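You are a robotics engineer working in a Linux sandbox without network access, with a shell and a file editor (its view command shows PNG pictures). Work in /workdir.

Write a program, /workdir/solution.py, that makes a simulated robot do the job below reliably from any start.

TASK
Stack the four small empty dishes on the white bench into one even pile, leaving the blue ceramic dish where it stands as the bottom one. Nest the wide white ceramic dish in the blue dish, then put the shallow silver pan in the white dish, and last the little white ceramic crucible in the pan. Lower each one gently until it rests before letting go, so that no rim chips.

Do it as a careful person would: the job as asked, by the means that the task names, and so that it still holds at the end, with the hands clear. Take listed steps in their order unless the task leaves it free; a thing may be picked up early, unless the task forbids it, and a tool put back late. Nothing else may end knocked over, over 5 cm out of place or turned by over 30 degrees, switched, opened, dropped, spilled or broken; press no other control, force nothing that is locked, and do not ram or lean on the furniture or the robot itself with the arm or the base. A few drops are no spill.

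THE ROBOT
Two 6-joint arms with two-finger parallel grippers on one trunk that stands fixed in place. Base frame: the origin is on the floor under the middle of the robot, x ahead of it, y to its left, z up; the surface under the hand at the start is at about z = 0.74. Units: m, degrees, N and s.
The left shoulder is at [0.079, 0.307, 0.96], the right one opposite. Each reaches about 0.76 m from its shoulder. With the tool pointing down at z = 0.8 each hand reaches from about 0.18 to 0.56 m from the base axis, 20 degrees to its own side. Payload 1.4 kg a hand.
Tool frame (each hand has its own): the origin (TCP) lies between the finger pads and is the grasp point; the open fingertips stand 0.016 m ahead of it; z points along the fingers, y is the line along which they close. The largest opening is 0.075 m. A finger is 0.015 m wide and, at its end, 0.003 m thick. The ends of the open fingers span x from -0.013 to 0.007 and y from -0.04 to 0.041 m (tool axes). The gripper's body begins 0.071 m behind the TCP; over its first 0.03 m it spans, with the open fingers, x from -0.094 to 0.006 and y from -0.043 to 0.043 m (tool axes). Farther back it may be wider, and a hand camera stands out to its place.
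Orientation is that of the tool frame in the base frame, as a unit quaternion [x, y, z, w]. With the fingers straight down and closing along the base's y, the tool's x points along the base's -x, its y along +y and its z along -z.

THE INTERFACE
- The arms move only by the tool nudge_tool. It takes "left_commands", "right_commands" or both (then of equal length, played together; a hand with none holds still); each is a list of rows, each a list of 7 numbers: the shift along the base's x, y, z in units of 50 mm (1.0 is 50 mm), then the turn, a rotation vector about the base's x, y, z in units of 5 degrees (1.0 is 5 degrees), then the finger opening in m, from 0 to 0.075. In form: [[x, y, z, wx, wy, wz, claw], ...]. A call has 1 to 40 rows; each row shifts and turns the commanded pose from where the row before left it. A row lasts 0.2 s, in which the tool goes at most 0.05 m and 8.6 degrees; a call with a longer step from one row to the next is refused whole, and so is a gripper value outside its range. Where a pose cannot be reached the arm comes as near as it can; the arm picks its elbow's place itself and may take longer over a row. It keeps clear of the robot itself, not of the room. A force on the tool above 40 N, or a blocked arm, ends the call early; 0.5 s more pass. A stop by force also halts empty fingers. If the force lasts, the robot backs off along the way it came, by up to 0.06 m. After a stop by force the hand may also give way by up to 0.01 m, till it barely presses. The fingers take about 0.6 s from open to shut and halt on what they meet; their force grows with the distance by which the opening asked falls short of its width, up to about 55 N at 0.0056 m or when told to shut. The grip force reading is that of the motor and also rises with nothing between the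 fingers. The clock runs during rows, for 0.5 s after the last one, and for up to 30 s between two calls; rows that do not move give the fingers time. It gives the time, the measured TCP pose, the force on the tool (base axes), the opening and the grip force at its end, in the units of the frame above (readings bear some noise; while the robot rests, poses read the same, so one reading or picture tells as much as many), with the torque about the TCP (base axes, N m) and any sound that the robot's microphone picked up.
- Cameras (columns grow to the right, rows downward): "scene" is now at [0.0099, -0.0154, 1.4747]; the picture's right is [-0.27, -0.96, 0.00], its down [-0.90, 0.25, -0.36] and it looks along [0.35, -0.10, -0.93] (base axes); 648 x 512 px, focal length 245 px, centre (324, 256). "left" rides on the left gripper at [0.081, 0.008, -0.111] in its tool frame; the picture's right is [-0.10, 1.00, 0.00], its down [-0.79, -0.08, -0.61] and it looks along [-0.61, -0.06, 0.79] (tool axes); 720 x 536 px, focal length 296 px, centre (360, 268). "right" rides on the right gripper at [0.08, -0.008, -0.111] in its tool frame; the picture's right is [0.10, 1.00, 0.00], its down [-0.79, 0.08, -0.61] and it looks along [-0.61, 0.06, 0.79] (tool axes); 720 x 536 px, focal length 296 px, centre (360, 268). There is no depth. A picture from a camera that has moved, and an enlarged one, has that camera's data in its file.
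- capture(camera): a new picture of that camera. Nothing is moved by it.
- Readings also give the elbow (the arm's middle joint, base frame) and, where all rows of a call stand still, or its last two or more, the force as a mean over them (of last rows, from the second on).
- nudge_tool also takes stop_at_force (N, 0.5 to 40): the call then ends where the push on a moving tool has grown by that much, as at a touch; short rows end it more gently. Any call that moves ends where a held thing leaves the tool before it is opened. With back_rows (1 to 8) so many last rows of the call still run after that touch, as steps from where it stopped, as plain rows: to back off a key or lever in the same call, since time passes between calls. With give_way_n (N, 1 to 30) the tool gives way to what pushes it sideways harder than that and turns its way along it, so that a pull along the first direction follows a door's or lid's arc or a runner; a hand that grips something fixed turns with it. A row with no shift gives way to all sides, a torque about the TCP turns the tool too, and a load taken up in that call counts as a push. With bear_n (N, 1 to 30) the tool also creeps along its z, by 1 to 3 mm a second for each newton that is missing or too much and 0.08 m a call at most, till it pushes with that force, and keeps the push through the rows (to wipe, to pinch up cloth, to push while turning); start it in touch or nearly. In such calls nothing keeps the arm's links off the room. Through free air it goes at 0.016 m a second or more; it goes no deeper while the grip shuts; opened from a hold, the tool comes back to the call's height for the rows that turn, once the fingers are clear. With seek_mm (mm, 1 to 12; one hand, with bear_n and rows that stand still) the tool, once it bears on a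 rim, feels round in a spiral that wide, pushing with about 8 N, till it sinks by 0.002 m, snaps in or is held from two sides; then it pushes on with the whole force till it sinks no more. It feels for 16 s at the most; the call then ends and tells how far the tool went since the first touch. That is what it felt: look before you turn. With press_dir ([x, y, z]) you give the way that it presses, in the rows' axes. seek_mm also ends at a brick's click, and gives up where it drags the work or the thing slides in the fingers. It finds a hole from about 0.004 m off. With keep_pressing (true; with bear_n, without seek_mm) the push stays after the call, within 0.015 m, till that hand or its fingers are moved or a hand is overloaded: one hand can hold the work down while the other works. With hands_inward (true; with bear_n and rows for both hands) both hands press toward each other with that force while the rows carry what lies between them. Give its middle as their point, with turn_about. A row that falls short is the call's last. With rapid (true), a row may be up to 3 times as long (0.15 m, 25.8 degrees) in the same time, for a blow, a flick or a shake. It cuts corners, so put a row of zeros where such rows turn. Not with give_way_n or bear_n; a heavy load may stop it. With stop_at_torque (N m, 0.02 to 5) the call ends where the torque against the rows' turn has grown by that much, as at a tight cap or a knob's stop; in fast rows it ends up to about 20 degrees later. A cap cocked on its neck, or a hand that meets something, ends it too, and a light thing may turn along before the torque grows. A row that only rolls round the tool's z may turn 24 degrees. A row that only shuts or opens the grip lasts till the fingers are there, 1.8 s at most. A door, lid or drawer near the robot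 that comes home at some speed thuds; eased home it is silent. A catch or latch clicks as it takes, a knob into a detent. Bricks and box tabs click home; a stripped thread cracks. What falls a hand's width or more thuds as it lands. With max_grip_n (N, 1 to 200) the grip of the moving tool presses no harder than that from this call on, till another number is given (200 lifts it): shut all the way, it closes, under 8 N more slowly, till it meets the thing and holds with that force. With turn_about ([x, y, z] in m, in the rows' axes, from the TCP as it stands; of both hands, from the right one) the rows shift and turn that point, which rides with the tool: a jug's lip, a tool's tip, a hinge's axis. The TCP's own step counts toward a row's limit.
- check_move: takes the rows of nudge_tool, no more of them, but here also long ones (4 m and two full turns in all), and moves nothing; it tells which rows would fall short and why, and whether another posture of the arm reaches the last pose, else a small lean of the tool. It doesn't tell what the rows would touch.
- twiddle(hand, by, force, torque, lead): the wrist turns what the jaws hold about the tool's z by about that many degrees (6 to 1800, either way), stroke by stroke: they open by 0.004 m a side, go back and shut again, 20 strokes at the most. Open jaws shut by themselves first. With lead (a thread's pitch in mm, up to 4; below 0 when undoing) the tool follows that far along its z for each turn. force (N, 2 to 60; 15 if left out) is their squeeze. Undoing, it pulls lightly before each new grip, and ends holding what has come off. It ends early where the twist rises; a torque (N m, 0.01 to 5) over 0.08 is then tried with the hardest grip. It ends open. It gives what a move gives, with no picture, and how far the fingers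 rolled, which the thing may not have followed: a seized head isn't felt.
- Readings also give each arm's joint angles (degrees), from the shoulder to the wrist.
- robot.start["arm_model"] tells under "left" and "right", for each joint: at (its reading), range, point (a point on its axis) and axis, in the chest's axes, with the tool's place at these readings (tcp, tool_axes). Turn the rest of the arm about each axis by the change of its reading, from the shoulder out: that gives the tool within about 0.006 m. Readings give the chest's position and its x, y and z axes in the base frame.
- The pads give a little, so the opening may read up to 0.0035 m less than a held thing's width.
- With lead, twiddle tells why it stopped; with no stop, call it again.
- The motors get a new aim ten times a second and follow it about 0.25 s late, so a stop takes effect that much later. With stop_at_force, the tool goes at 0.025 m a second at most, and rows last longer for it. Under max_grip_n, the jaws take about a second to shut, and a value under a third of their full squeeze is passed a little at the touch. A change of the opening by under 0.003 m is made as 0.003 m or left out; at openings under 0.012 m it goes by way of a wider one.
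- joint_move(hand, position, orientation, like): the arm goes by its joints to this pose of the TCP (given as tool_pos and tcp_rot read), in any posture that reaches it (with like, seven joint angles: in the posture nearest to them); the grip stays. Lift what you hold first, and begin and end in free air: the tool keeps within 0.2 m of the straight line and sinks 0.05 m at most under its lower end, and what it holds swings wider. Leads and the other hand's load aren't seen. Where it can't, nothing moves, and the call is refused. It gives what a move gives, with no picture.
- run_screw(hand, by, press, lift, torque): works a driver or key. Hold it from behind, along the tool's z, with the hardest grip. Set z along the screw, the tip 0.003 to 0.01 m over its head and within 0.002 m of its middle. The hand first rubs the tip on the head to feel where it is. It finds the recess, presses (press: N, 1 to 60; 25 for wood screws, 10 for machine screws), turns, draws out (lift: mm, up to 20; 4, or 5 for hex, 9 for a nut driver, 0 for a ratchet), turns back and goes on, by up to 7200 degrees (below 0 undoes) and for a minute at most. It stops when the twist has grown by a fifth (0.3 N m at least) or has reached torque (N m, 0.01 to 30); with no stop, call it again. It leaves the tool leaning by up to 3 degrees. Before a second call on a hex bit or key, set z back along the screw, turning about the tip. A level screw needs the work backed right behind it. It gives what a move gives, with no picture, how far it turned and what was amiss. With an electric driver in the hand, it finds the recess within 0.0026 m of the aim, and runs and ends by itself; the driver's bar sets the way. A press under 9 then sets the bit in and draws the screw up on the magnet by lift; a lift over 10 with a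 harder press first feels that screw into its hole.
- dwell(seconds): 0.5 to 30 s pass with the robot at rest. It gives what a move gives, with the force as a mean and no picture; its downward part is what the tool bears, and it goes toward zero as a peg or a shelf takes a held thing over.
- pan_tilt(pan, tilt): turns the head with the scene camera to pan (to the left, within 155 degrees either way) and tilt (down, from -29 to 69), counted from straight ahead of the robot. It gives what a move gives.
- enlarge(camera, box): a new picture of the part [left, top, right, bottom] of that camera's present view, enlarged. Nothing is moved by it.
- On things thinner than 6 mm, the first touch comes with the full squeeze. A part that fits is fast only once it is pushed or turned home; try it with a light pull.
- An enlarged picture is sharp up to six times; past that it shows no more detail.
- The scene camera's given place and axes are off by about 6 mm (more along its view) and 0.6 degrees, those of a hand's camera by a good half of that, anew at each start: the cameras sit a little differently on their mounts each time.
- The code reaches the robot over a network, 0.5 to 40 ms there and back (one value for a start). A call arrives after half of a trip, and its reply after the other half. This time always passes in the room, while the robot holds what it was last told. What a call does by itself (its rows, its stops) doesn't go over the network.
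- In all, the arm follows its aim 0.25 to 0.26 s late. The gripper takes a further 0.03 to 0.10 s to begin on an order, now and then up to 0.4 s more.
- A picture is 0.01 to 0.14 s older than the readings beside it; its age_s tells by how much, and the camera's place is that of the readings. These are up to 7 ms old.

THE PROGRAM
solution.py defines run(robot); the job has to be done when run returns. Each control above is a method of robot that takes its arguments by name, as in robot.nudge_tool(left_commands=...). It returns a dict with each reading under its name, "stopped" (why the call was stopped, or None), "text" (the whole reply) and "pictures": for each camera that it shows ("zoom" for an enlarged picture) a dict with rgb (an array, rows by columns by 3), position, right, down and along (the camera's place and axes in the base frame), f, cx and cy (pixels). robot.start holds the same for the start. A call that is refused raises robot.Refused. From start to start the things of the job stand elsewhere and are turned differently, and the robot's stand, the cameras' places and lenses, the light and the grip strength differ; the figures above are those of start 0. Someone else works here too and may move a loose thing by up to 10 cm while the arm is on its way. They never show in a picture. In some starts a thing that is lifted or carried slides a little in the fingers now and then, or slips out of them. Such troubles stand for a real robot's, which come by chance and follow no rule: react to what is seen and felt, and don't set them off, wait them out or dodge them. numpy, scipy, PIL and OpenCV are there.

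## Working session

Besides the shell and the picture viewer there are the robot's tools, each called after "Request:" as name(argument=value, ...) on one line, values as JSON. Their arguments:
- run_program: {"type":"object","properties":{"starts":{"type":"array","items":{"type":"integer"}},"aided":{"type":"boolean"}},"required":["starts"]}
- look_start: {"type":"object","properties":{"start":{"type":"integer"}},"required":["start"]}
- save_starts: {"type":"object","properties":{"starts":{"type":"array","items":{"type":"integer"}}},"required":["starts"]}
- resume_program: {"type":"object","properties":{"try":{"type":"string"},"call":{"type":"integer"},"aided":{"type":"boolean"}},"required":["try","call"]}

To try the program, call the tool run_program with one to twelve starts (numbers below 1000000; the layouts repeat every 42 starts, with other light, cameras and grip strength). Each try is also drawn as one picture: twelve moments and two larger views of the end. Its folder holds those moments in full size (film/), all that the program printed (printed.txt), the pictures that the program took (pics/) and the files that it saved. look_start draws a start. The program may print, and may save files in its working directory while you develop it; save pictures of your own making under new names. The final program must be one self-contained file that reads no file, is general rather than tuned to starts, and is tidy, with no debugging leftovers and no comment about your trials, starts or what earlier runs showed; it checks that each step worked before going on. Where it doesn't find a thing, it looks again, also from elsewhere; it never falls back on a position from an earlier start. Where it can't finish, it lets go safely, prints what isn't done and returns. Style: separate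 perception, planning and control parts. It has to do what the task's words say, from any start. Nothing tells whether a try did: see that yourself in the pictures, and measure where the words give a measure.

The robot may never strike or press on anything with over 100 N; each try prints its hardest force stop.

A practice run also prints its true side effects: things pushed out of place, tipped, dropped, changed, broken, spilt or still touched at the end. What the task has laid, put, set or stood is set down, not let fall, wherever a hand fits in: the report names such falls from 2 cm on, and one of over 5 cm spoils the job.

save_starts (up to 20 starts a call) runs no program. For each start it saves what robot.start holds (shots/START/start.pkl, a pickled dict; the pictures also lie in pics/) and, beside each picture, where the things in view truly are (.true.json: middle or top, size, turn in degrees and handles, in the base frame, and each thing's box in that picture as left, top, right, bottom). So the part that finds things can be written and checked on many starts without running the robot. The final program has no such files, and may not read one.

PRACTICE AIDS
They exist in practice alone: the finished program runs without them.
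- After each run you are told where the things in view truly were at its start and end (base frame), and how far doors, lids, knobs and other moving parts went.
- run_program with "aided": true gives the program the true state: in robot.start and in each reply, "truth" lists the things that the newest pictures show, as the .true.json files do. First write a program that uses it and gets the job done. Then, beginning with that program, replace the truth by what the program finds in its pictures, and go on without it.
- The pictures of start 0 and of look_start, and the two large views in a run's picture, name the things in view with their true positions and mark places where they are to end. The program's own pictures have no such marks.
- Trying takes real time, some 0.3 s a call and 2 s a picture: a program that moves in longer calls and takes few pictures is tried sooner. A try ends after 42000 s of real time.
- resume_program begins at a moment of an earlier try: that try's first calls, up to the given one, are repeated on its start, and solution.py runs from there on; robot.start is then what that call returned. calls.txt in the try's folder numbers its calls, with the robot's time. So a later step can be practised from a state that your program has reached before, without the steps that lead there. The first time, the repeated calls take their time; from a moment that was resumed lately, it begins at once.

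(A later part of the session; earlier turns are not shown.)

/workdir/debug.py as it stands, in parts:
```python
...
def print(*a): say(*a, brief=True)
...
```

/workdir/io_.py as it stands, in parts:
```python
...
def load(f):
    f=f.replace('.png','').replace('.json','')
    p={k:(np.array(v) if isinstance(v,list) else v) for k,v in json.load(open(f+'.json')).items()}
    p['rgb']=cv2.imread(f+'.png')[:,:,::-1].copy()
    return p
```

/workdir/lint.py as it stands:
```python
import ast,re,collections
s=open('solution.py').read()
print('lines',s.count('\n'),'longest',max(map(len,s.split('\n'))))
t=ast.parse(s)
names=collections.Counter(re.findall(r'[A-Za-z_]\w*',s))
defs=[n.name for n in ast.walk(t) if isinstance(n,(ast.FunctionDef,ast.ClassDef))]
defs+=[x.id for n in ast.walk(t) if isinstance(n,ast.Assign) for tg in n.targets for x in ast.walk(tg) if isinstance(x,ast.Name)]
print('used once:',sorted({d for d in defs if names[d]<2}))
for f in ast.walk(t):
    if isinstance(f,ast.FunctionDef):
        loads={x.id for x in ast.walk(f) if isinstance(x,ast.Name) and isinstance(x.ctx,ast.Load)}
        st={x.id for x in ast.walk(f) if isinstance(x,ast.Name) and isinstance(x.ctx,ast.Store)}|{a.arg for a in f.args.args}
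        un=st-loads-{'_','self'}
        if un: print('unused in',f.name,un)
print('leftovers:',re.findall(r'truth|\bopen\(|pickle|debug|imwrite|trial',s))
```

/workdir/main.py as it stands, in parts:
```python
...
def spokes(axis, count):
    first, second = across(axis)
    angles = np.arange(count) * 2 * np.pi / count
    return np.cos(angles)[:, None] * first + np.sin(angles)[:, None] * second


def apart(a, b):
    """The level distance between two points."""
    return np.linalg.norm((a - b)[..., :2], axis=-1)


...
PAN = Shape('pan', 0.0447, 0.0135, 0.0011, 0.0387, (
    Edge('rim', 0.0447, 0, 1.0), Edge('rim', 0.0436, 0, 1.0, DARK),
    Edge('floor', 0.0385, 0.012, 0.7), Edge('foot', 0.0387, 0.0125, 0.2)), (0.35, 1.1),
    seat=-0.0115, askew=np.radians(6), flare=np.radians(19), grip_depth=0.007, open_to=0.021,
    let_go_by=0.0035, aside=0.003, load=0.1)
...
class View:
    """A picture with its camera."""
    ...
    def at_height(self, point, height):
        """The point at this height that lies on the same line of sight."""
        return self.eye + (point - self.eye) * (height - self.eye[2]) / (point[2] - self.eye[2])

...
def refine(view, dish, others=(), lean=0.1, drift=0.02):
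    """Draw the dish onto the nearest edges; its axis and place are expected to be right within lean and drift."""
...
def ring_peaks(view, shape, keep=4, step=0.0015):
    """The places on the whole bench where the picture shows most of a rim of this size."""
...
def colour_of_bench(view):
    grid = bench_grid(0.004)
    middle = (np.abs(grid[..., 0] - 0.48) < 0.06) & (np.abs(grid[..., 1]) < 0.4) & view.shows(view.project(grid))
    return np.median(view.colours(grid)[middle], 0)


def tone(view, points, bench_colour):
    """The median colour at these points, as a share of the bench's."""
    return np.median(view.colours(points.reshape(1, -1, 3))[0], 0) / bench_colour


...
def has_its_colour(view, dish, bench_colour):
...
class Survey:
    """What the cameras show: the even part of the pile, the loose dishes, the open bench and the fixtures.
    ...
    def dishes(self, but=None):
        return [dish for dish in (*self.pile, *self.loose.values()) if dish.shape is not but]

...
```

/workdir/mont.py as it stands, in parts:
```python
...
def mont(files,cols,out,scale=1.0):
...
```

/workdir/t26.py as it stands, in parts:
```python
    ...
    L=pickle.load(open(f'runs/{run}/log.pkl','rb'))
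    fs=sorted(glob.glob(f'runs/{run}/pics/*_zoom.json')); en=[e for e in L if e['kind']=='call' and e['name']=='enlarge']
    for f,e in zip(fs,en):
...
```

```bash
cd /workdir && sed -n 1000,1572p solution.py
```

```text
def carry_way(survey, grip, start, start_azimuth, end, end_azimuth):
    """A dish and its azimuth along a way low over the open bench, and over the other dishes where it meets them."""
    shape, shares = start.shape, np.linspace(0, 1, max(int(apart(start.centre, end.centre) / 0.02), 2) + 1)
    hand = hand_points(shape.open_to)

    def bowed(inward):
        way = start.centre + shares[:, None] * (end.centre - start.centre)
        way[:-1, 0] -= inward * np.sqrt(np.sin(np.pi * shares[:-1]))
        way[:-1, 2] = min(start.centre[2], end.centre[2])
        for other in survey.dishes(but=shape):
            gap = np.maximum(apart(way, other.centre) - other.shape.radius - shape.radius - 0.03, 0)
            way[:-1, 2] = np.maximum(way[:, 2], other.centre[2] + SKIM + shape.height - gap)[:-1]
        return [(Dish(shape, point, UP), start_azimuth + share * (end_azimuth - start_azimuth))
                for point, share in zip(way, shares)]

    def room(dish, azimuth):
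        place, turn = grip.pose(dish, azimuth)
        return min(survey.room_at(dish.centre) - shape.radius, survey.fixture_gap(place + hand @ turn.T), 0.03)

    return max(map(bowed, (0, 0.02, 0.04)), key=lambda way: sum(room(*stage) for stage in way))


# ------------------------------------------------------------------- control

class Link:
    """The robot's controls and its newest readings."""

    def __init__(self, robot):
        self.robot, self.readings = robot, robot.start

    def call(self, name, **arguments):
        try:
            reply = getattr(self.robot, name)(**arguments)
        except self.robot.Refused as refusal:
            raise Trouble(f'{name} was refused: {refusal}') from None
        if 'left_tool_pos' in reply:
            self.readings = reply
        return reply

    def enlarge(self, camera, box):
        return View(self.call('enlarge', camera=camera, box=box)['pictures']['zoom'])


class Arm:
    """One soft arm with its gripper and camera.

    A joint only follows once its aim leads by more than its friction, it rests a
    little off its aim, and it sags under a load; all three are made up for. The read
    pose of the hand is off by some degrees and millimetres; level and rise correct its
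    turn and its height, and are taken from dishes that are known to stand flat.
    """
    STIFFNESS = np.array([80.0, 80.0, 80.0, 10.0, 10.0, 10.0])
    FRICTION = np.radians([0.2, 0.72, 0.36, 0.3, 0.24, 0.25])
    LEAST_STEP = np.radians([0.07, 0.07, 0.1, 0.15, 0.2, 0.3])
    LOST = np.radians(3.5)  # a joint that is farther from its aim than this no longer has that aim
    SWING = np.radians(4)   # the most that a big joint turns in a row; faster links run on through their play
    DOWN = np.diag([-1.0, 1.0, -1.0])

    def __init__(self, link, side):
        start = link.readings
        self.link, self.side = link, side
        self.body = Kinematics(start['arm_model'][side], np.array(start['chest position']))
        self.home = np.array([0.2, 0.45 if side == 'left' else -0.45, 1.0])
        self.level, self.rise = np.eye(3), 0.0
        self.offset = np.zeros(6)
        self.opening = min(self.read('width'), 0.075)
        self.grip = None
        self.aim = self.sent = self.joints()
        place, turn = self.pose()
        self.lens = View(start['pictures'][side])
        self.lens.eye, self.lens.axes = (self.lens.eye - place) @ turn, self.lens.axes @ turn
        self.calibrated = False

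    def read(self, name):
        return self.link.readings[f'{self.side}_{name}']

    def joints(self):
        """The joint angles, sharpened by the finer reading of the tool's place."""
        angles = np.radians(self.read('joint angles'))[self.body.real]
        place, _, jacobian = self.body.forward(angles)
        rows = jacobian[:3]
        return angles + rows.T @ np.linalg.solve(rows @ rows.T + 0.01 * np.eye(3), self.read('tool_pos') - place)

    def pose(self):
        return self.read('tool_pos') + self.rise * UP, self.level @ Rotation.from_quat(self.read('tcp_rot')).as_matrix()

    def as_read(self, place, turn):
        return place - self.rise * UP, self.level.T @ turn

    def holding(self):
        return self.grip.dish.carried_by(*self.pose())

    def pose_for(self, goal, azimuth):
        """The pose that puts the held dish at the goal, tipped toward the robot if the reach calls for it."""
        for lean in np.radians([0, 3, 6, 10, 14]):
            place, turn = self.grip.pose(goal.tipped(turn_by(lean * np.cross(heading(azimuth), UP))), azimuth)
            if self.body.slack([self.as_read(place, turn)]) > np.radians(12):
                break
        return place, turn

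    def block_ahead(self):
        """The room just beyond the body of the hand, where something must be if the hand has run into a fixture."""
        place, turn = self.pose()
        hand = place + hand_points(self.opening) @ turn.T
        low, high = hand.min(0), hand.max(0)
        return Block(np.array([high[0] - 0.01, low[1], place[2] + 0.04]), np.array([1.0, high[1], place[2] + 0.15]))

    def _sag(self, angles):
        if self.grip is None:
            return 0.0
        _, turn, jacobian = self.body.forward(angles)
        lift = self.grip.dish.shape.load * UP
        return jacobian.T @ np.r_[lift, np.cross(turn @ self.grip.dish.centre, lift)] / self.STIFFNESS

    def _resume_here(self):
        """Take it that the arm's command is where the arm now is."""
        self.aim = self.joints()
        self.sent = self.aim + self._sag(self.aim)

    def _play(self, path, **options):
        rows, sent = [], [self.sent, *(angles + self._sag(angles) for angles in path)]
        poses = [self.body.forward(angles)[:2] for angles in sent]
        for (start, turned), (place, turn), swing in zip(poses, poses[1:], np.abs(np.diff(sent, axis=0))):
            twist = np.degrees(turn_vector(turn @ turned.T))
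            count = int(max(np.linalg.norm(place - start) / 0.048, np.linalg.norm(twist) / 8.4,
                            swing[:3].max() / self.SWING)) + 1
            rows += [np.r_[(place - start) / 0.05 / count, twist / 5 / count, self.opening].tolist()] * count
        for first in range(0, len(rows), 40):
            reply = self.link.call('nudge_tool', **{f'{self.side}_commands': rows[first:first + 40]}, **options)
            if reply['stopped']:
                self._resume_here()
                kind = Dropped if 'held thing' in reply['stopped'] else Blocked
                raise kind(f'the {self.side} arm stopped: {reply["stopped"]}')
        self.aim, self.sent = path[-1], sent[-1]

    def travel(self, poses, step=0.03):
        """Go through the poses along straight lines, to within a centimetre or so."""
        path = self.body.route(self.aim, [self.as_read(*pose) for pose in poses], step)
        if path is None:
            raise Trouble(f'a way is out of reach of the {self.side} arm')
        self._play(path)
        if np.abs(self.aim - self.joints()).max() > self.LOST:
            self.offset = np.zeros(6)
            self._resume_here()

    def creep(self, place, turn, step=0.01, learn=True):
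        """Make a short move from where the arm has got to, leading each joint by its friction."""
        now = self.joints()
        goal = self.body.solve(*self.as_read(place, turn), now)
        if goal is None:
            raise Trouble(f'a pose is out of reach of the {self.side} arm')
        change = goal - now
        moving = np.abs(change) > self.LEAST_STEP
        first = np.where(moving, now + self.offset + np.sign(change) * self.FRICTION, self.aim)
        count = int(max(np.linalg.norm(place - self.pose()[0]) / step, np.abs(change).max() / 0.06)) + 1
        self._play([first + moving * change * share for share in np.linspace(0, 1, count + 1)])
        if learn:
            self.offset = np.clip(self.offset + 0.5 * moving * (goal - self.joints()), -0.04, 0.04)

    def settle(self, place, turn, within=0.0012, step=0.01, may_touch=False):
        """Creep until the hand is there. Where it may touch something, it tries less hard and learns nothing."""
        offset = self.offset
        for attempt in range(2 if may_touch else 3):
            self.creep(place, turn, step)
            miss = np.linalg.norm(self.pose()[0] - place)
            if miss < within or (attempt and miss > 0.015):
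                break
        if may_touch or miss > 0.015:
            self.offset = offset
        if miss > 0.015:
            raise Blocked(f'something holds up the {self.side} hand')

    def shift(self, by, step=0.005):
        place, turn = self.pose()
        self.creep(place + by, turn, step, learn=False)

    def set_fingers(self, opening, rows=4, **options):
        self.opening = opening
        self._play([self.aim] * rows, **options)

    def relax(self):
        """Neither press nor carry any more."""
        self.grip = None
        self._play([self.joints() + self.offset] * 2)

    def go_home(self):
        self.level, self.rise = np.eye(3), 0.0
        place, turn = self.pose()
        if np.linalg.norm(place - self.home) < 0.03:
            return
        gate = self.body.gate(place)
        way_out = [(place - 0.035 * turn[:, 2], turn), (gate, turn)] if place[2] < gate[2] else []
        if self.body.route(self.aim, [*way_out, (self.home, self.DOWN)], 0.03):
            self.travel([*way_out, (self.home, self.DOWN)])
            return
        angles = self.body.solve(self.home, self.DOWN, self.body.rest)
        like = np.zeros(len(self.read('joint angles')))
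        like[self.body.real] = np.degrees(angles)
        self.link.call('joint_move', hand=self.side, position=self.home.tolist(), like=like.tolist(),
                       orientation=Rotation.from_matrix(self.DOWN).as_quat().tolist())
        self.aim = self.sent = angles

    def view(self, points):
        """An enlarged picture of these points from the hand camera, with the fingers marked as in the way."""
        place, turn = self.pose()
        view = self.link.enlarge(self.side, self.lens.box_around((points - place) @ turn, 12))
        view.eye, view.axes = place + turn @ self.lens.eye, self.lens.axes @ turn.T
        recess = 0.007 if self.grip and not self.grip.dish.shape.flare else 0.0  # a rim shows in front of the pads
        view.block(place + gripper_parts(self.read('width') + recess) @ turn.T)
        return view

    def look_over_bench(self, aside):
        """A picture of this hand's half of the bench from high over its front edge."""
        self.opening = 0.02
        place = np.array([0.32, np.sign(self.home[1]) * aside, BENCH + 0.22])
        self.travel([(place, turn_by(np.radians([0, -10, 0])) @ self.DOWN)])
        return self.view(np.array([[x, place[1] + y, BENCH] for x in (0.3, 0.7) for y in (-0.35, 0.35)]))

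    def level_by(self, dish, known):
        """Correct the hand's pose so that the dish stands flat and as high as the known one; gives it as it then is."""
        place, correction = self.pose()[0], turn_onto(dish.axis, UP)
        centre = place + correction @ (dish.centre - place)
        self.level, self.rise = correction @ self.level, self.rise + known.centre[2] - centre[2]
        return replace(dish, centre=np.r_[centre[:2], known.centre[2]], axis=UP)

    def pose_before(self, spot):
        """A pose in which the camera sees the fingertips against this spot."""
        out = unit((spot - self.body.pivots[0]) * [1, 1, 0])
        turn = frame(UP, out) @ turn_by(np.radians([0, -15, 0])) @ self.DOWN
        return spot - turn @ (TIP + 0.11 * unit(TIP - self.lens.eye)), turn

    def calibrate(self, spot):
        """Find where the camera sits from the fingertips, seen against a clear spot of the bench."""
        place, turn = self.pose_before(spot)
        self.opening = 0.06
        self.travel([(self.body.gate(place), turn), (place, turn)])
        sightings = []
        for opening in (0.06, 0.02):
            self.set_fingers(opening)
            place, turn = self.pose()
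            view = self.view(place + (TIP + [[0, -0.05, 0.015], [0, 0.05, -0.03]]) @ turn.T)
            sightings.append((self.read('width'), find_fingertips(view, place, turn, self.read('width'))))
        sightings = [sighting for sighting in sightings if sighting[1] is not None]
        eye = eye_from_fingertips(sightings) if sightings else None
        if eye is not None and np.linalg.norm(eye - self.lens.eye) < 0.013 * len(sightings):
            self.lens.eye, self.calibrated = eye, True


class Job:
    ROUNDS = 16

    def __init__(self, robot):
        self.link = Link(robot)
        self.arms = {side: Arm(self.link, side) for side in ('left', 'right')}
        self.bodies = {side: arm.body for side, arm in self.arms.items()}
        self.mishaps = []
        self.felt = {shape: [] for shape in PILE}  # what the hand has run into at work on each dish
        self.placed = ()  # the dishes that the next survey should show in the pile
        self.fallen = False  # whether the next dish may have fallen onto the pile
        self.pan_centred = False
        self.survey = None

    def run(self):
        widely = False
        for attempt in range(self.ROUNDS + 1):
            try:
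                self.look_around(attempt, widely)
                if len(self.survey.pile) == len(PILE) or attempt == self.ROUNDS:
                    break
                self.advance(PILE[len(self.survey.pile)])
                widely = False
            except FAILURES as trouble:
                print(f'Looking again: {trouble}.')
                widely = isinstance(trouble, Unseen)
                self.fallen = not self.fallen if widely else self.fallen or isinstance(trouble, Dropped)
        stacked = len(self.survey.pile) if self.survey else 1
        missing = ', '.join(shape.name for shape in PILE[stacked:])
        print(f'Not done, not in the pile: {missing}.' if missing else 'The four dishes are in one even pile.')

    def look_around(self, attempt, widely):
        """Take the hands out of the way and survey the bench.

        A search turns the head farther. The hand cameras help in it, and where glare washes out the head's picture.
        """
        for arm in self.arms.values():
            arm.go_home()
        self.link.call('pan_tilt', pan=(0, 1, -1)[attempt % 3] * (15 if widely else 6), tilt=48 if widely else 55)
        wide = View(self.link.call('capture', camera='scene')['pictures']['scene'])
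        pile = self.survey.pile[:2] if self.survey and self.fallen else []
        patch = np.array([[x, y, BENCH] for x in (0.3, 0.72) for y in (-0.27, 0.27)])
        close_ups = [self.link.enlarge('scene', wide.box_around(patch + [0, y, 0], 0))
                     for y in (0.42, 0, -0.42, *(dish.centre[1] for dish in pile[:1]))]
        hand_views = []
        if widely or colour_of_bench(wide).mean() > 250:
            for arm in self.arms.values():
                hand_views += [arm.look_over_bench(aside - attempt % 2 * 0.1) for aside in (0.35, 0.15)]
                arm.go_home()
        self.survey = Survey(wide, close_ups, hand_views, pile)

    def advance(self, shape):
        """Take the next dish into the pile, or hand it over by way of the bench."""
        doubted, self.placed = shape in self.placed, ()
        if doubted or shape not in self.survey.loose:
            raise Unseen(f'the {shape.name} does not show {"in the pile" if doubted else "anywhere"}')
        if self.survey.over_pile(self.survey.loose[shape]) and len(self.survey.dishes()) < len(PILE):
            raise Unseen(f'another dish may lie in the {shape.name}')
        if shape is CRUCIBLE and (not self.pan_centred or self.survey.pile[-1].leans()):
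            return self.tidy_pan()
        self.survey.blocks += self.felt[shape]
        plan = plan_transfer(self.bodies, self.survey, shape, self.mishaps)
        arm = self.arms[plan.side]
        self.calibrate(arm)
        origin = None
        try:
            origin = self.reach_for(arm, plan)
            self.take(arm, plan, origin)
            self.fallen = False
            if plan.base is None:
                return self.put_on_bench(arm, plan.goal, plan.put_from)
            base = self.put_in_pile(arm, plan)
            self.placed = PILE[:PILE.index(shape) + 1]
            if shape is PAN:
                self.centre_pan(arm, base)
                self.pan_centred = True
        except FAILURES as trouble:
            self.mishaps.append(plan)
            if isinstance(trouble, Blocked):
                self.felt[shape].append(arm.block_ahead())
            if origin:
                self.give_up(arm, plan, origin)
            raise

    def tidy_pan(self):
        """Go to a pan that is in the white dish but has not been centred there, and centre it."""
        self.pan_centred, self.fallen = True, False
        base = replace(self.survey.pile[1], shape=NEST)
        seat = base.seat_for(PAN)
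        plan = max(transfers(self.bodies, seat, seat, self.survey), key=lambda way: way.merit, default=None)
        if plan:
            arm = self.arms[plan.side]
            self.calibrate(arm)
            self.hover(arm, plan, PAN.let_go_by)
            self.centre_pan(arm, self.sight(arm, base, self.span(PAN)))

    def calibrate(self, arm):
        """Calibrate the hand's camera over an open spot near its shoulder; try other spots if that fails."""
        spots, room = self.survey.free_spots(0.05)
        if arm.calibrated or not len(spots):
            return
        gaps = [self.survey.fixture_gap(place + hand_points(0.06) @ turn.T)
                for place, turn in map(arm.pose_before, spots)]
        stretch = apart(spots, arm.body.pivots[0] + [0.42, 0, 0])
        cost = stretch - 5 * np.minimum(room, 0.09) - 20 * np.minimum(gaps, 0.045)
        for _ in range(3):
            spot = spots[cost.argmin()]
            arm.calibrate(spot)
            if arm.calibrated:
                return
            cost += apart(spots, spot) < 0.08

    def span(self, shape):
        """How far off its surveyed place a dish is looked for at work on this one; farther after two mishaps."""
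        return 0.05 if sum(failed.dish.shape is shape for failed in self.mishaps) > 1 else 0.036

    @staticmethod
    def sight(arm, guess, span):
        """Measure a loose dish with the hand camera."""
        view = arm.view(np.r_[guess.bounds(span), [arm.pose()[0]]])
        dish = (search if span > 0.02 else locate)(view, guess, span)
        seen = dish.likely() if np.linalg.norm(dish.centre - guess.centre) < 0.008 else dish.sure()
        if not seen or angle_between(dish.axis, guess.axis) > np.radians(15):
            raise Trouble(f'the {guess.shape.name} is not where it was')
        return dish if guess.tilt() else arm.level_by(dish, guess)

    @staticmethod
    def sight_held(arm, around=(), others=(), anew=False):
        """Measure how the dish sits in the fingers; gives the picture, which also shows the points around."""
        place, turn = arm.pose()
        view = arm.view(np.array([*arm.holding().bounds(0.015), place, *around]))
        held = refind(view, arm.holding(), turn[:, 1]) if anew else recheck(view, arm.holding(), others)
        if not held.likely():
            raise Dropped(f'the {held.shape.name} is not in the fingers')
        arm.grip = replace(arm.grip, dish=held.seen_from(place, turn))
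        view.block([held.bounds(0)])
        return view

    def find_base(self, arm, guess):
        span = self.span(arm.grip.dish.shape)
        base = search(self.sight_held(arm, guess.bounds(span), anew=True), guess, span)
        if not base.sure():
            raise Trouble('the pile is not where it was')
        return arm.level_by(base, guess)

    def follow_base(self, arm, before):
        base = follow(self.sight_held(arm, before.bounds(0.012), [before.moved(0.002 * UP)]), before)
        if not base.likely():
            raise Trouble('the pile is lost from sight')
        return arm.level_by(base, before)

    @staticmethod
    def sight_pan(arm, base):
        """Measure the pile and the pan that lies in it."""
        view = arm.view(np.r_[base.bounds(0.012), [arm.pose()[0]]])
        base = follow(view, base)
        pan = pan_in(view, base)
        if not (base.likely() and pan.likely()):
            raise Trouble('the pan does not show in the pile')
        return base, pan

    @staticmethod
    def hover(arm, plan, opening):
        """Bring the hand high over the dish, turned as for the grip."""
        place, turn = plan.grip.pose(plan.dish, plan.take_from)
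        arm.opening, above = opening, plan.grip.raised(HOVER, place, turn)
        arm.travel([(arm.body.gate(place), turn), above])
        if np.linalg.norm(arm.pose()[0] - above[0]) > 0.025:
            raise Blocked(f'the hand does not get over the {plan.dish.shape.name}')

    def reach_for(self, arm, plan):
        """Bring the open fingers close to the dish, looking on the way; gives the dish as the hand sees it."""
        shape = plan.dish.shape
        self.hover(arm, plan, shape.open_to)
        dish = self.sight(arm, plan.dish, self.span(shape))
        for _ in range(4):
            place, turn = plan.grip.pose(dish, plan.take_from)
            arm.settle(place - (shape.grip_depth + 0.018) * turn[:, 2], turn, 0.003)
            before, dish = dish, self.sight(arm, dish, 0.012)
            if apart(before.centre, dish.centre) < 0.005:
                return dish
        raise Trouble(f'the {shape.name} does not keep still')

    def take(self, arm, plan, dish):
        """Put the fingers round the dish or its wall, close them, and lift it a little."""
        shape = dish.shape
        entry = np.array([0, 0, -0.0025]) + 0.0015 * plan.grip.outward if shape.flare else np.zeros(3)
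        for _ in range(5):
            place, turn = plan.grip.pose(dish, plan.take_from)
            arm.settle(place + turn @ entry, turn, 0.002, 0.006, may_touch=True)
            dish = self.sight(arm, dish, 0.008)
            place, turn = arm.pose()
            miss = (plan.grip.pose(dish, plan.take_from)[0] - place) @ turn + entry
            if (np.abs(miss[:2]) < [0.005, 0.0035]).all() and -0.005 < miss[2] < 0.0015 + 0.05 * shape.grip_depth:
                break
            if miss[2] > 0.003:
                arm.settle(place + turn @ (miss - [0, 0, miss[2] + 0.006]), turn, 0.002, may_touch=True)
        else:
            raise Blocked(f'the fingers do not get round the {shape.name}')
        if shape.flare:
            arm.opening = 0.012
            arm.settle(place + turn @ (miss - entry), turn, 0.003, 0.001, may_touch=True)
        arm.set_fingers(0.0, 7, max_grip_n=shape.squeeze)
        arm.grip = replace(plan.grip, dish=dish.seen_from(*arm.pose()))
        arm.settle(*plan.grip.raised(CLEAR, *arm.pose()), 0.005, 0.005)
        self.sight_held(arm, anew=True)

    def carry(self, arm, end, azimuth):
        way = carry_way(self.survey, arm.grip, arm.holding(), arm.grip.azimuth(arm.pose()[1]), end, azimuth)
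        arm.travel([arm.pose_for(*stage) for stage in way], 0.021)

    def put_on_bench(self, arm, goal, azimuth):
        self.carry(arm, goal.moved(CLEAR * UP), azimuth)
        arm.settle(*arm.pose_for(goal.moved(CLEAR * UP), azimuth), 0.003)
        self.lower(arm, goal, azimuth, 0.018)
        self.release(arm, goal.shape)

    def put_in_pile(self, arm, plan):
        """Centre the dish over the pile by sight, let it down till it rests there, and let go."""
        shape, base, azimuth = plan.dish.shape, plan.base, plan.put_from
        depth, aside = plan.goal.centre[2] - base.centre[2], shape.aside * heading(azimuth)

        def over_base(height):
            return Dish(shape, base.centre + height * UP + aside, UP)

        off_camera = -arm.grip.pose(plan.goal, azimuth)[1][:, 0] * [0.025, 0.025, 0] * bool(shape.flare)
        self.carry(arm, over_base(shape.height + SKIM).moved(off_camera), azimuth)
        base = self.find_base(arm, base)
        for height, within in ((shape.height + SKIM, 0.005), (shape.height + 0.008, 0.002), (depth + 0.013, 0.002)):
            for _ in range(3):
                arm.settle(*arm.pose_for(over_base(height), azimuth), 0.6 * within, 0.005, height < shape.height)
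                base = self.follow_base(arm, base)
                held = arm.holding()
                if apart(held.sole(), over_base(height).sole()) < within and held.tilt() < shape.askew / 2:
                    break
        allowance = np.zeros(3)
        for tolerance in np.array([0.0028, 0.0035, 0.0045, 0.007]) + shape.aside / 2:
            self.lower(arm, over_base(depth).moved(allowance), azimuth, 0.003)
            base = self.follow_base(arm, base)
            held = arm.holding()
            miss = held.sole() - over_base(depth).sole()
            if np.hypot(*miss[:2]) < tolerance and miss[2] < 0.0028 + tolerance / 4 and held.tilt() < shape.askew:
                self.release(arm, shape)
                return base
            allowance = np.clip(allowance - 0.5 * miss * [1, 1, 0], -0.004, 0.004)
            arm.shift(0.008 * UP)
            arm.settle(*arm.pose_for(over_base(depth + 0.013).moved(allowance), azimuth), may_touch=True)
            base = self.follow_base(arm, base)
        raise Blocked(f'the {shape.name} does not go down into its seat')

    def centre_pan(self, arm, base):
        """Slide the pan to the middle with the fingertips; the outer finger had no room to set it down there."""
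        turn = arm.pose()[1]
        base, pan = self.sight_pan(arm, base)
        if apart(base.centre, pan.centre) < 0.003:
            return
        way, rim = unit((base.centre - pan.centre) * [1, 1, 0]), base.seat_for(PAN).centre[2]
        for height in (0.008, -0.005):
            tips = np.r_[pan.centre[:2], rim + height] + 0.026 * way
            arm.settle(tips - turn @ TIP_MID, turn, 0.002, 0.006, height < 0)
            base, pan = self.sight_pan(arm, base)
        for _ in range(6):
            miss, tips = base.centre - pan.centre, arm.pose()[0] + turn @ TIP_MID
            if miss @ way < 0.0015:
                break
            arm.shift(np.r_[miss[:2], base.seat_for(PAN).centre[2] - 0.005 - tips[2]], 0.002)
            base, pan = self.sight_pan(arm, base)
        arm.shift(0.02 * UP - 0.012 * way)

    @staticmethod
    def lower(arm, goal, azimuth, doubt):
        """Let the dish down in small steps until the hand no longer follows; the goal's height is known to doubt.

        A soft arm that bears on something slides outward, so the steps below the goal go inward as well.
        """
        step, outward = min(0.003, doubt / 2), unit((goal.centre - arm.body.pivots[0]) * [1, 1, 0])
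        stalls = 0
        for height in (doubt + 0.004, *np.arange(doubt, -doubt - 0.008, -step)):
            before = arm.holding().sole()[2]
            shift = height * UP + 0.8 * np.clip(height, -0.003, 0) * outward
            arm.creep(*arm.pose_for(goal.moved(shift), azimuth), 0.002, learn=False)
            above = arm.holding().sole()[2] - goal.sole()[2]
            stalls = stalls + 1 if before - arm.holding().sole()[2] < step / 2 else 0
            expected = above < 0.002 and doubt < 0.005
            if stalls >= (1 if expected else 2) and above - height > (0.002 if expected else 0.004):
                return
        raise Trouble(f'the {goal.shape.name} does not come to rest')

    @staticmethod
    def release(arm, shape):
        """Open the fingers, if they are shut, by just enough, and draw them back along their length."""
        if arm.opening == 0:
            width = arm.read('width')
            with suppress(Trouble):
                arm.relax()
            for more in (0, 0.004, 0.008):
                arm.set_fingers(min(width + shape.let_go_by + more, 0.075), 5)
                if arm.read('grip_force') < 2:
                    break
        arm.shift(-0.035 * arm.pose()[1][:, 2], 0.004)

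    def give_up(self, arm, plan, origin):
        """Free the hand: what it has lifted is set down where it came from, else on a free spot, else right below."""
        shape, spots = origin.shape, self.survey.free_spots(origin.shape.radius + 0.02, but=origin.shape)[0]
        spots = [standing(shape, spot) for spot in spots[np.argsort(apart(spots, origin.centre - [0.1, 0, 0]))[:1]]]
        for goal in (*([] if self.survey.over_pile(plan.dish) or origin.leans() else [origin]), *spots, None):
            if arm.grip is None or arm.read('width') < 0.0008:
                break
            with suppress(*FAILURES):
                if goal is None:
                    return self.put_below(arm)
                arm.shift(0.015 * UP)
                return self.put_on_bench(arm, goal, plan.take_from)
        self.release(arm, shape)

    def put_below(self, arm):
        held = arm.holding()
        doubt = (held.sole()[2] - BENCH + 0.02) / 2
        self.lower(arm, held.moved(-doubt * UP), arm.grip.azimuth(arm.pose()[1]), doubt)
        self.release(arm, held.shape)


def run(robot):
    Job(robot).run()
```

```bash
cd /workdir && ls runs/049_start1036/pics | tail -8; tail -12 runs/049_start1036/calls.txt | cut -c1-200; cat mont.py
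```

```text
209_scene.json
209_scene.png
210_zoom.json
210_zoom.png
211_zoom.json
211_zoom.png
212_zoom.json
212_zoom.png
171 273.6 s nudge_tool
172 275.1 s nudge_tool
173 275.2 s enlarge
174 276.7 s nudge_tool
175 278.7 s nudge_tool
176 281.2 s nudge_tool
177 288.2 s nudge_tool
178 289.3 s pan_tilt
179 289.3 s capture
180 289.4 s enlarge
181 289.5 s enlarge
182 289.5 s enlarge
import sys,cv2,numpy as np
def mont(files,cols,out,scale=1.0):
    ims=[cv2.imread(f) if isinstance(f,str) else f for f in files]
    h=max(i.shape[0] for i in ims); w=max(i.shape[1] for i in ims)
    rows=(len(ims)+cols-1)//cols
    M=np.zeros((rows*h,cols*w,3),np.uint8)
    for k,i in enumerate(ims):
        M[k//cols*h:k//cols*h+i.shape[0],k%cols*w:k%cols*w+i.shape[1]]=i
    if scale!=1: M=cv2.resize(M,None,fx=scale,fy=scale,interpolation=cv2.INTER_AREA if scale<1 else cv2.INTER_CUBIC)
    cv2.imwrite(out,M)
if __name__=='__main__':
    mont(sys.argv[4:],int(sys.argv[2]),sys.argv[1],float(sys.argv[3]))
```

```bash
cd /workdir && cat > t60.py <<'EOF'
import sys,glob,json,cv2,numpy as np
from mont import mont
blue={1036:(.506,-.168),1037:(.604,.06),1038:(.576,-.341),1039:(.534,-.329),1040:(.549,-.225),1041:(.559,.054),1042:(.5,.151),1043:(.492,-.046),1044:(.54,-.001),1045:(.547,-.155),1046:(.559,-.194),1047:(.443,-.234)}
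ims=[]
for s,(x,y) in blue.items():
    d=glob.glob(f'runs/*_start{s}')[-1]
    best=None
    for f in sorted(glob.glob(d+'/pics/*_zoom.json'))[-3:]:
        c=json.load(open(f)); im=cv2.imread(f[:-4]+'png')
        c=c.get('camera',c) if isinstance(c.get('camera',None),dict) else c
        p=np.array([x,y,0.785])-np.array(c['position'])
        z=p@np.array(c['along']); u=c['cx']+c['f']*(p@np.array(c['right']))/z; v=c['cy']+c['f']*(p@np.array(c['down']))/z
        m=min(u,im.shape[1]-u)
        if best is None or m>best[0]: best=(m,im,u,v,c['f']/z)
    m,im,u,v,sc=best
    n=int(0.2*sc)
    t=cv2.resize(cv2.getRectSubPix(im,(n,n),(float(u),float(v))),(300,300),interpolation=cv2.INTER_CUBIC)
    cv2.putText(t,str(s),(5,20),0,0.6,(0,0,255),2); ims.append(t)
mont(ims,4,'v/piles.png')
EOF
python3 t60.py; tail -c 300 src/b_perc.py | cat -A | tail -5; head -5 src/c_survey.py | cat -A; awk 'NF==0{n++; if(n>2)print FILENAME": "FNR; next}{n=0}' solution.py
```

```text
                values.append(normal @ (TIP + [0, side * opening / 2, 0]))$
    solution = np.linalg.lstsq(rows, values, rcond=None)[0]$
    return solution[:3] if np.abs(np.array(rows) @ solution - values).max() < 0.0005 else None$
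$
$
$
$
def bench_grid(step, height=BENCH):$
    """Points over the part of the bench that the arms can reach, as rows (x) by columns (y)."""$
    xs, ys = np.meshgrid(np.arange(0.26, 0.78, step), np.arange(-0.8, 0.8, step), indexing='ij')$
solution.py: 575
solution.py: 576
```

View /workdir/v/piles.png

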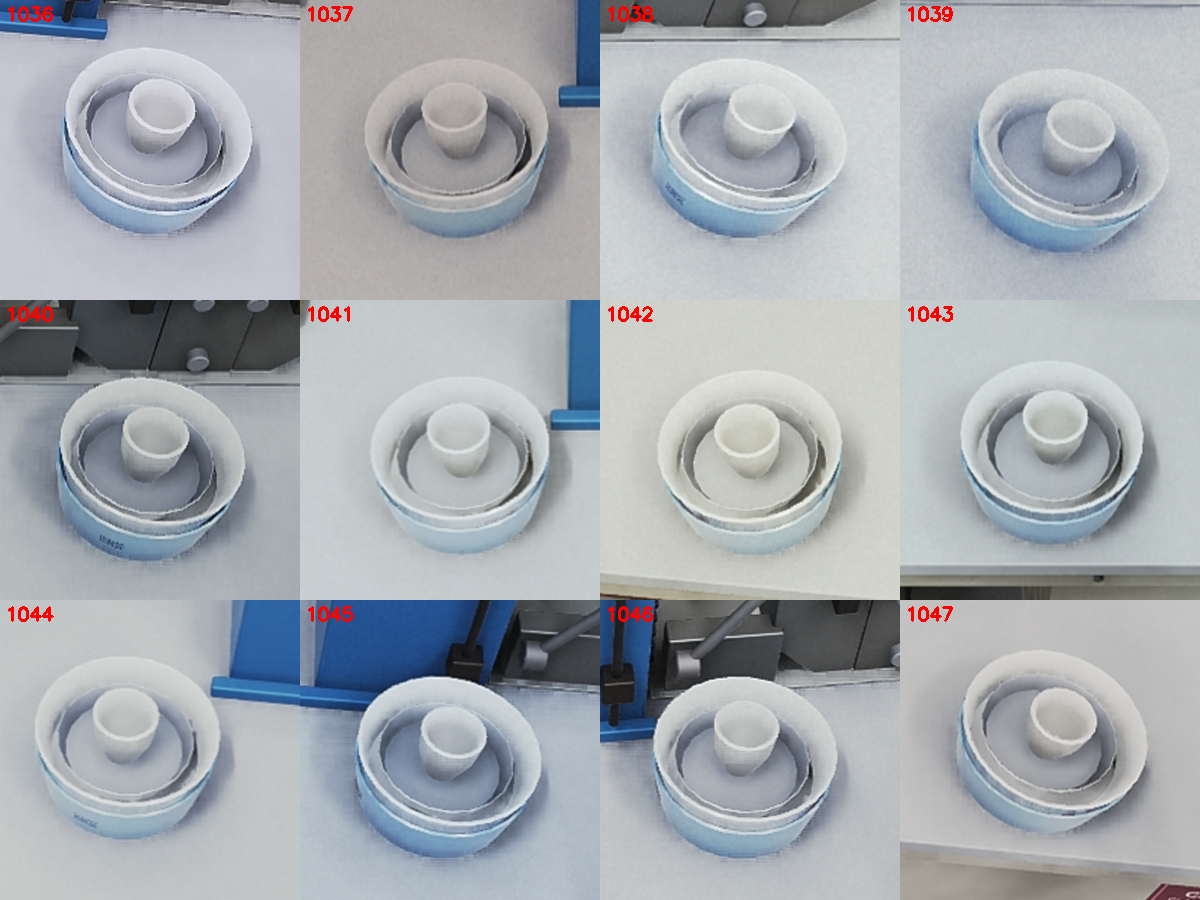

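```bash
cd /workdir && sed -i '1,2{/^$/d}' src/c_survey.py && ./build.sh final && python3 lint.py && diff good_v5.py solution.py; cat > t61.py <<'EOF'
import sys,glob,json,cv2,numpy as np
from mont import mont
ims=[]
for s in map(int,sys.argv[1:]):
    d=glob.glob(f'runs/*_start{s}')[-1]
    row=[]
    for f in sorted(glob.glob(d+'/pics/*_scene.png')):
        n=int(f.split('/')[-1][:3])
        nxt=glob.glob(d+f'/pics/{n+1:03d}_zoom.json')
        if not nxt: continue
        c=json.load(open(nxt[0]))
        if c['position'][2]<1.3: continue
        im=cv2.imread(f)[170:330,130:560]
        im=cv2.resize(im,None,fx=1,fy=1); cv2.putText(im,f'{s} {n}',(5,15),0,0.5,(0,0,255),2)
        row.append(im)
    print(s,len(row))
    row=(row+[np.zeros_like(row[0])]*6)[:6]
    ims+=row
mont(ims,3,'v/m.png')
EOF
python3 t61.py 1037 1044 1046
```

```text
lines 1570 longest 120
used once: []
leftovers: []
575,576d574
< 
< 
1037 7
1044 5
1046 6
```

View /workdir/v/m.png

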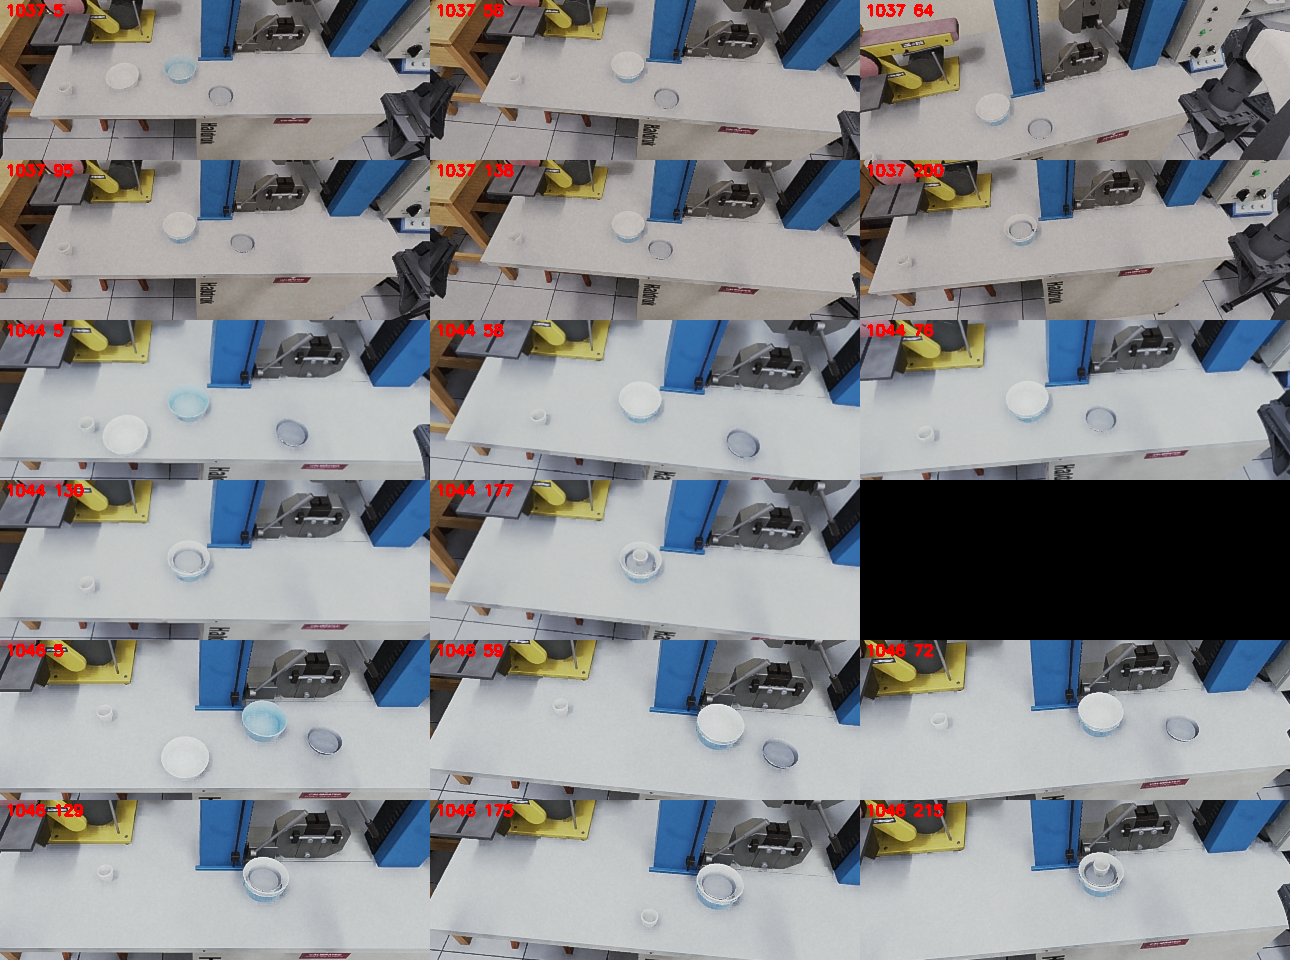

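```bash
cd /workdir && cat > t62.py <<'EOF'
import sys,glob,json,cv2,numpy as np
import main as M
def V(d,n):
    f=glob.glob(d+f'/pics/{n:03d}_*.json')[0]
    c=json.load(open(f)); c['rgb']=cv2.imread(f[:-4]+'png')[...,::-1]
    return M.View(c)
d=glob.glob('runs/*_start1037')[-1]
for n in (5,58,95):
    wide=V(d,n); cu=[V(d,n+k) for k in (1,2,3)]
    s=M.Survey(wide,cu)
    print(n,[(x.shape.name,x.centre.round(3),round(x.score,2)) for x in s.dishes()])
    for v in cu:
        for p in M.ring_peaks(v,M.PAN):
            f=M.refine(v,p,s.dishes(but=M.PAN),lean=0.02)
            if f.score>0.3:
                rings=np.concatenate([M.spokes(f.axis,24)*sh for sh in (0.3,0.6,0.85)])
                print('   ',f.centre.round(3),round(f.score,2),M.has_its_colour(v,f,s.bench_colour),M.tone(v,f.centre+M.PAN.radius*rings,s.bench_colour).round(2))
EOF
python3 t62.py
```

```text
5 [('blue dish', array([0.617, 0.054, 0.78 ]), np.float64(0.58)), ('white dish', array([0.583, 0.268, 0.77 ]), np.float64(0.51)), ('pan', array([ 0.508, -0.096,  0.754]), np.float64(0.54)), ('crucible', array([0.524, 0.462, 0.78 ]), np.float64(0.57))]
    [0.52  0.707 0.754] 0.33 False [0.33 0.3  0.26]
    [0.371 0.231 0.751] 0.32 True [0.64 0.63 0.68]
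    [ 0.372 -0.022  0.749] 0.37 True [0.36 0.35 0.35]
    [ 0.721 -0.226  0.756] 0.3 True [0.42 0.41 0.38]
    [ 0.499 -0.094  0.767] 0.54 True [0.89 0.9  0.93]
    [ 0.75  -0.227  0.754] 0.41 True [0.37 0.36 0.34]
    [ 0.476 -0.71   0.75 ] 0.42 False [0.33 0.34 0.37]
    [ 0.727 -0.194  0.75 ] 0.32 True [0.38 0.36 0.35]
    [ 0.478 -0.757  0.754] 0.37 False [0.29 0.3  0.33]
58 [('blue dish', array([0.617, 0.055, 0.78 ]), np.float64(0.54)), ('white dish', array([0.617, 0.055, 0.796]), np.float64(0.54)), ('crucible', array([0.526, 0.463, 0.78 ]), np.float64(0.61))]
    [ 0.389 -0.03   0.753] 0.36 True [0.6  0.58 0.54]
    [ 0.725 -0.197  0.752] 0.32 True [0.38 0.37 0.35]
    [ 0.753 -0.23   0.753] 0.36 True [0.38 0.36 0.35]
    [ 0.474 -0.712  0.758] 0.43 False [0.32 0.32 0.36]
    [ 0.723 -0.195  0.756] 0.32 True [0.37 0.36 0.35]
    [ 0.731 -0.236  0.748] 0.31 True [0.38 0.36 0.35]
    [ 0.753 -0.214  0.753] 0.38 True [0.37 0.36 0.34]
95 [('blue dish', array([0.615, 0.055, 0.78 ]), np.float64(0.54)), ('white dish', array([0.615, 0.055, 0.796]), np.float64(0.54)), ('pan', array([ 0.563, -0.182,  0.754]), np.float64(0.56)), ('crucible', array([0.524, 0.462, 0.78 ]), np.float64(0.6))]
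    [0.37  0.231 0.755] 0.34 True [0.61 0.61 0.64]
    [ 0.55  -0.177  0.771] 0.56 True [0.83 0.85 0.88]
    [ 0.389 -0.033  0.75 ] 0.36 True [0.59 0.57 0.54]
    [ 0.55  -0.177  0.771] 0.56 True [0.83 0.85 0.88]
    [ 0.722 -0.226  0.755] 0.3 True [0.38 0.37 0.36]
    [ 0.377 -0.64   0.751] 0.3 False [0.28 0.27 0.29]
    [ 0.363 -0.626  0.757] 0.3 False [0.33 0.33 0.34]
```

```bash
cd /workdir && cat >> t62.py <<'EOF'
print('ranks')
for n in (5,58,95):
    wide=V(d,n); cu=[V(d,n+k) for k in (1,2,3)]
    for k,v in enumerate(cu):
        ps=M.ring_peaks(v,M.PAN,keep=40)
        t=np.array([0.508,-0.096,0]) if n<90 else np.array([0.563,-0.182,0])
        for r,p in enumerate(ps):
            if M.apart(p.centre,t)<0.012:
                f=M.refine(v,p,lean=0.02); print(n,k,r,p.centre.round(3),f.centre.round(3),round(f.score,2))
EOF
python3 t62.py | sed -n '/ranks/,$p'; cat t25.py; ls runs | cut -c1-3 | sort | uniq -c | tr '\n' ' '; df -h /workdir | tail -1
```

```text
ranks
5 1 3 [ 0.509 -0.095  0.754] [ 0.499 -0.094  0.767] 0.54
58 1 14 [ 0.511 -0.094  0.754] [ 0.5   -0.094  0.768] 0.54
95 1 0 [ 0.563 -0.182  0.754] [ 0.55  -0.177  0.771] 0.56
95 2 0 [ 0.563 -0.182  0.754] [ 0.55  -0.177  0.771] 0.56
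# surveys on saved pictures against the logged truth
from t9 import *
import pickle,os
from multiprocessing import Pool
N={'rinsing dish':BLUE,'etching dish':WHITE,'weighing pan':PAN,'crucible':CRUCIBLE}
def one(run):
    L=pickle.load(open(f'runs/{run}/log.pkl','rb')); out=[]
    ns=[e['n']+4 for e in L if e['kind']=='call' and e['name']=='pan_tilt']
    for k,(n,w,cs) in enumerate(views(run)):
        T=next((e['truth'] for e in L if e['kind']=='locate' and e['n']==ns[k]),None)
        if not T or not T['crucible']: continue
        T={N[a]:np.array(b['centre']) for a,b in T.items()}; true=1
        while true<4 and apart(T[PILE[true]],T[BLUE])<.012: true+=1
        try: S=Survey(w,cs)
        except Trouble as e: out.append(f'{run} {n} {e}'); continue
        bad=len(S.pile)!=true or len(S.dishes())!=4 or any(apart(d.centre,T[d.shape])>.03 for d in S.dishes())
        out.append((bad,f"{run} {n} pile {len(S.pile)}/{true} "+' '.join(f'{d.shape.name[:3]} {d.score:.2f} e{apart(d.centre,T[d.shape])*1000:.0f} t{np.degrees(d.tilt()):.0f}' for d in S.dishes()),[(d.shape.name,d.score) for d in S.pile[1:]]))
    return out
if __name__=='__main__':
    runs=[r for r in sorted(os.listdir('runs')) if r[:3] in sys.argv[1].split(',')]
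    res=sum(Pool(2).map(one,runs,1),[])
    for r in res:
        if isinstance(r,str) or r[0]: print(r if isinstance(r,str) else r[1])
    print(len(res),'surveys')
    for s in PILE[1:]: print(s.name,np.sort([v for r in res if not isinstance(r,str) for a,v in r[2] if a==s.name])[:8])
      1 004       1 005       1 006       4 007       1 008       1 009       1 010       2 011       2 012       1 013       4 014       1 015       1 016       1 017       4 018       6 019      10 020       1 021      12 022       3 023      10 024      12 025       6 026      12 027       1 028       1 029       1 030       6 031       6 032       6 033      10 034       6 039      12 040      12 041       6 042      12 043       3 045       8 046      12 047       3 048      12 049 /dev/vda        252G   11G   71G  14% /
```

```bash
cd /workdir && cat > t63.py <<'EOF'
import sys,glob,json,cv2,numpy as np,pickle,os
import main as M
from multiprocessing import Pool
cv2.setNumThreads(1)
def V(d,n):
    f=glob.glob(d+f'/pics/{n:03d}_*.json')[0]
    c=json.load(open(f)); c['rgb']=cv2.imread(f[:-4]+'png')[...,::-1]
    return M.View(c)
def surveys(d):
    for f in sorted(glob.glob(d+'/pics/*_scene.png')):
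        n=int(f.split('/')[-1][:3])
        nxt=[glob.glob(d+f'/pics/{n+k:03d}_zoom.json') for k in (1,2,3)]
        if all(nxt) and all(json.load(open(x[0]))['position'][2]>1.3 for x in nxt): yield n
def one(d):
    out=[]
    for n in list(surveys(d))[:2]:
        wide=V(d,n); cu=[V(d,n+k) for k in (1,2,3)]; bc=M.colour_of_bench(wide)
        rows=[]
        for k,v in enumerate(cu):
            for r,p in enumerate(M.ring_peaks(v,M.PAN,keep=16)):
                f=M.refine(v,p,lean=0.02)
                if f.score>0.36 and M.has_its_colour(v,f,bc):
                    c=v.at_height(f.centre,M.BENCH+M.PAN.height)
                    ring=M.tone(v,c*[1,1,0]+M.BENCH*M.UP+M.spokes(M.UP,36)*(M.PAN.radius+0.018),bc).mean()
                    rows.append((k,r,c,f.score,ring))
        out.append((d,n,rows))
    return out
if __name__=='__main__':
    runs=[f'runs/{r}' for r in sorted(os.listdir('runs')) if r[:3] in sys.argv[1].split(',')]
    res=sum(Pool(2).map(one,runs,1),[])
    pickle.dump(res,open('t63.pkl','wb')); print(len(res))
EOF
time OMP_NUM_THREADS=1 OPENBLAS_NUM_THREADS=1 python3 t63.py 039,040,041,043,047,049,034,025,027
```

```text
200
real	2m50.066s
user	5m30.333s
sys	0m3.887s
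```

```bash
cd /workdir && python3 - <<'EOF'
import pickle,numpy as np,collections
res=pickle.load(open('t63.pkl','rb'))
ranks=[];rings=[];false=[]
for d,n,rows in res:
    good=[r for r in rows if r[3]>0.42]
    if not good: print('none',d,n,[(r[1],r[2].round(2),round(r[3],2),round(r[4],2)) for r in rows]); continue
    b=max(good,key=lambda r:r[3])
    same=[r for r in good if np.linalg.norm(r[2]-b[2])<0.02]
    rk=min(r[1] for r in same); ranks.append(rk); rings.append(b[4])
    if rk>2 or b[4]<0.8: print(d,n,rk,b[2].round(3),round(b[3],2),round(b[4],2))
    false+=[(round(r[3],2),r[1],round(r[4],2),r[2].round(2)[:2].tolist()) for r in rows if np.linalg.norm(r[2]-b[2])>0.03]
print(sorted(collections.Counter(ranks).items())); print(np.sort(rings)[:10].round(2))
false.sort(reverse=True)
print(len(false)); 
for f in false[:25]: print([float(f[0]),f[1],float(f[2]),f[3]])
EOF
```

```text
runs/034_start63 18 3 [ 0.459 -0.322  0.754] 0.54 1.0
runs/039_start63 5 6 [ 0.456 -0.318  0.754] 0.55 1.0
runs/039_start63 75 9 [ 0.457 -0.319  0.754] 0.53 1.0
runs/047_start1025 55 5 [ 0.605 -0.149  0.754] 0.51 0.98
runs/049_start1037 5 3 [ 0.508 -0.096  0.754] 0.54 0.99
runs/049_start1037 58 14 [ 0.509 -0.096  0.754] 0.54 0.97
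[(0, 192), (1, 1), (2, 1), (3, 2), (5, 1), (6, 1), (9, 1), (14, 1)]
[0.91 0.91 0.91 0.91 0.92 0.92 0.92 0.92 0.92 0.92]
805
[0.49, 8, 0.5699999928474426, [0.41, -0.73]]
[0.47, 1, 0.9399999976158142, [0.48, -0.13]]
[0.46, 12, 0.47999998927116394, [0.43, -0.73]]
[0.46, 2, 0.9900000095367432, [0.46, -0.63]]
[0.45, 2, 1.0, [0.43, -0.69]]
[0.44, 15, 0.5299999713897705, [0.73, -0.28]]
[0.44, 13, 0.6399999856948853, [0.62, -0.26]]
[0.44, 12, 0.800000011920929, [0.62, -0.4]]
[0.44, 11, 1.0, [0.43, -0.68]]
[0.44, 9, 0.7300000190734863, [0.45, -0.72]]
[0.44, 7, 0.9300000071525574, [0.46, -0.72]]
[0.44, 6, 0.8999999761581421, [0.4, -0.3]]
[0.44, 6, 0.6100000143051147, [0.42, -0.68]]
[0.44, 6, 0.4699999988079071, [0.44, -0.74]]
[0.44, 4, 0.4000000059604645, [0.41, -0.73]]
[0.44, 2, 1.0099999904632568, [0.44, -0.68]]
[0.44, 2, 0.9300000071525574, [0.46, -0.72]]
[0.44, 1, 0.9599999785423279, [0.51, -0.15]]
[0.44, 1, 0.949999988079071, [0.48, -0.14]]
[0.44, 1, 0.9399999976158142, [0.55, -0.15]]
[0.44, 1, 0.6299999952316284, [0.29, 0.13]]
[0.44, 1, 0.5699999928474426, [0.44, -0.7]]
[0.44, 0, 0.6499999761581421, [0.62, -0.26]]
[0.43, 15, 0.699999988079071, [0.44, -0.72]]
[0.43, 12, 0.8799999952316284, [0.44, -0.7]]
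```

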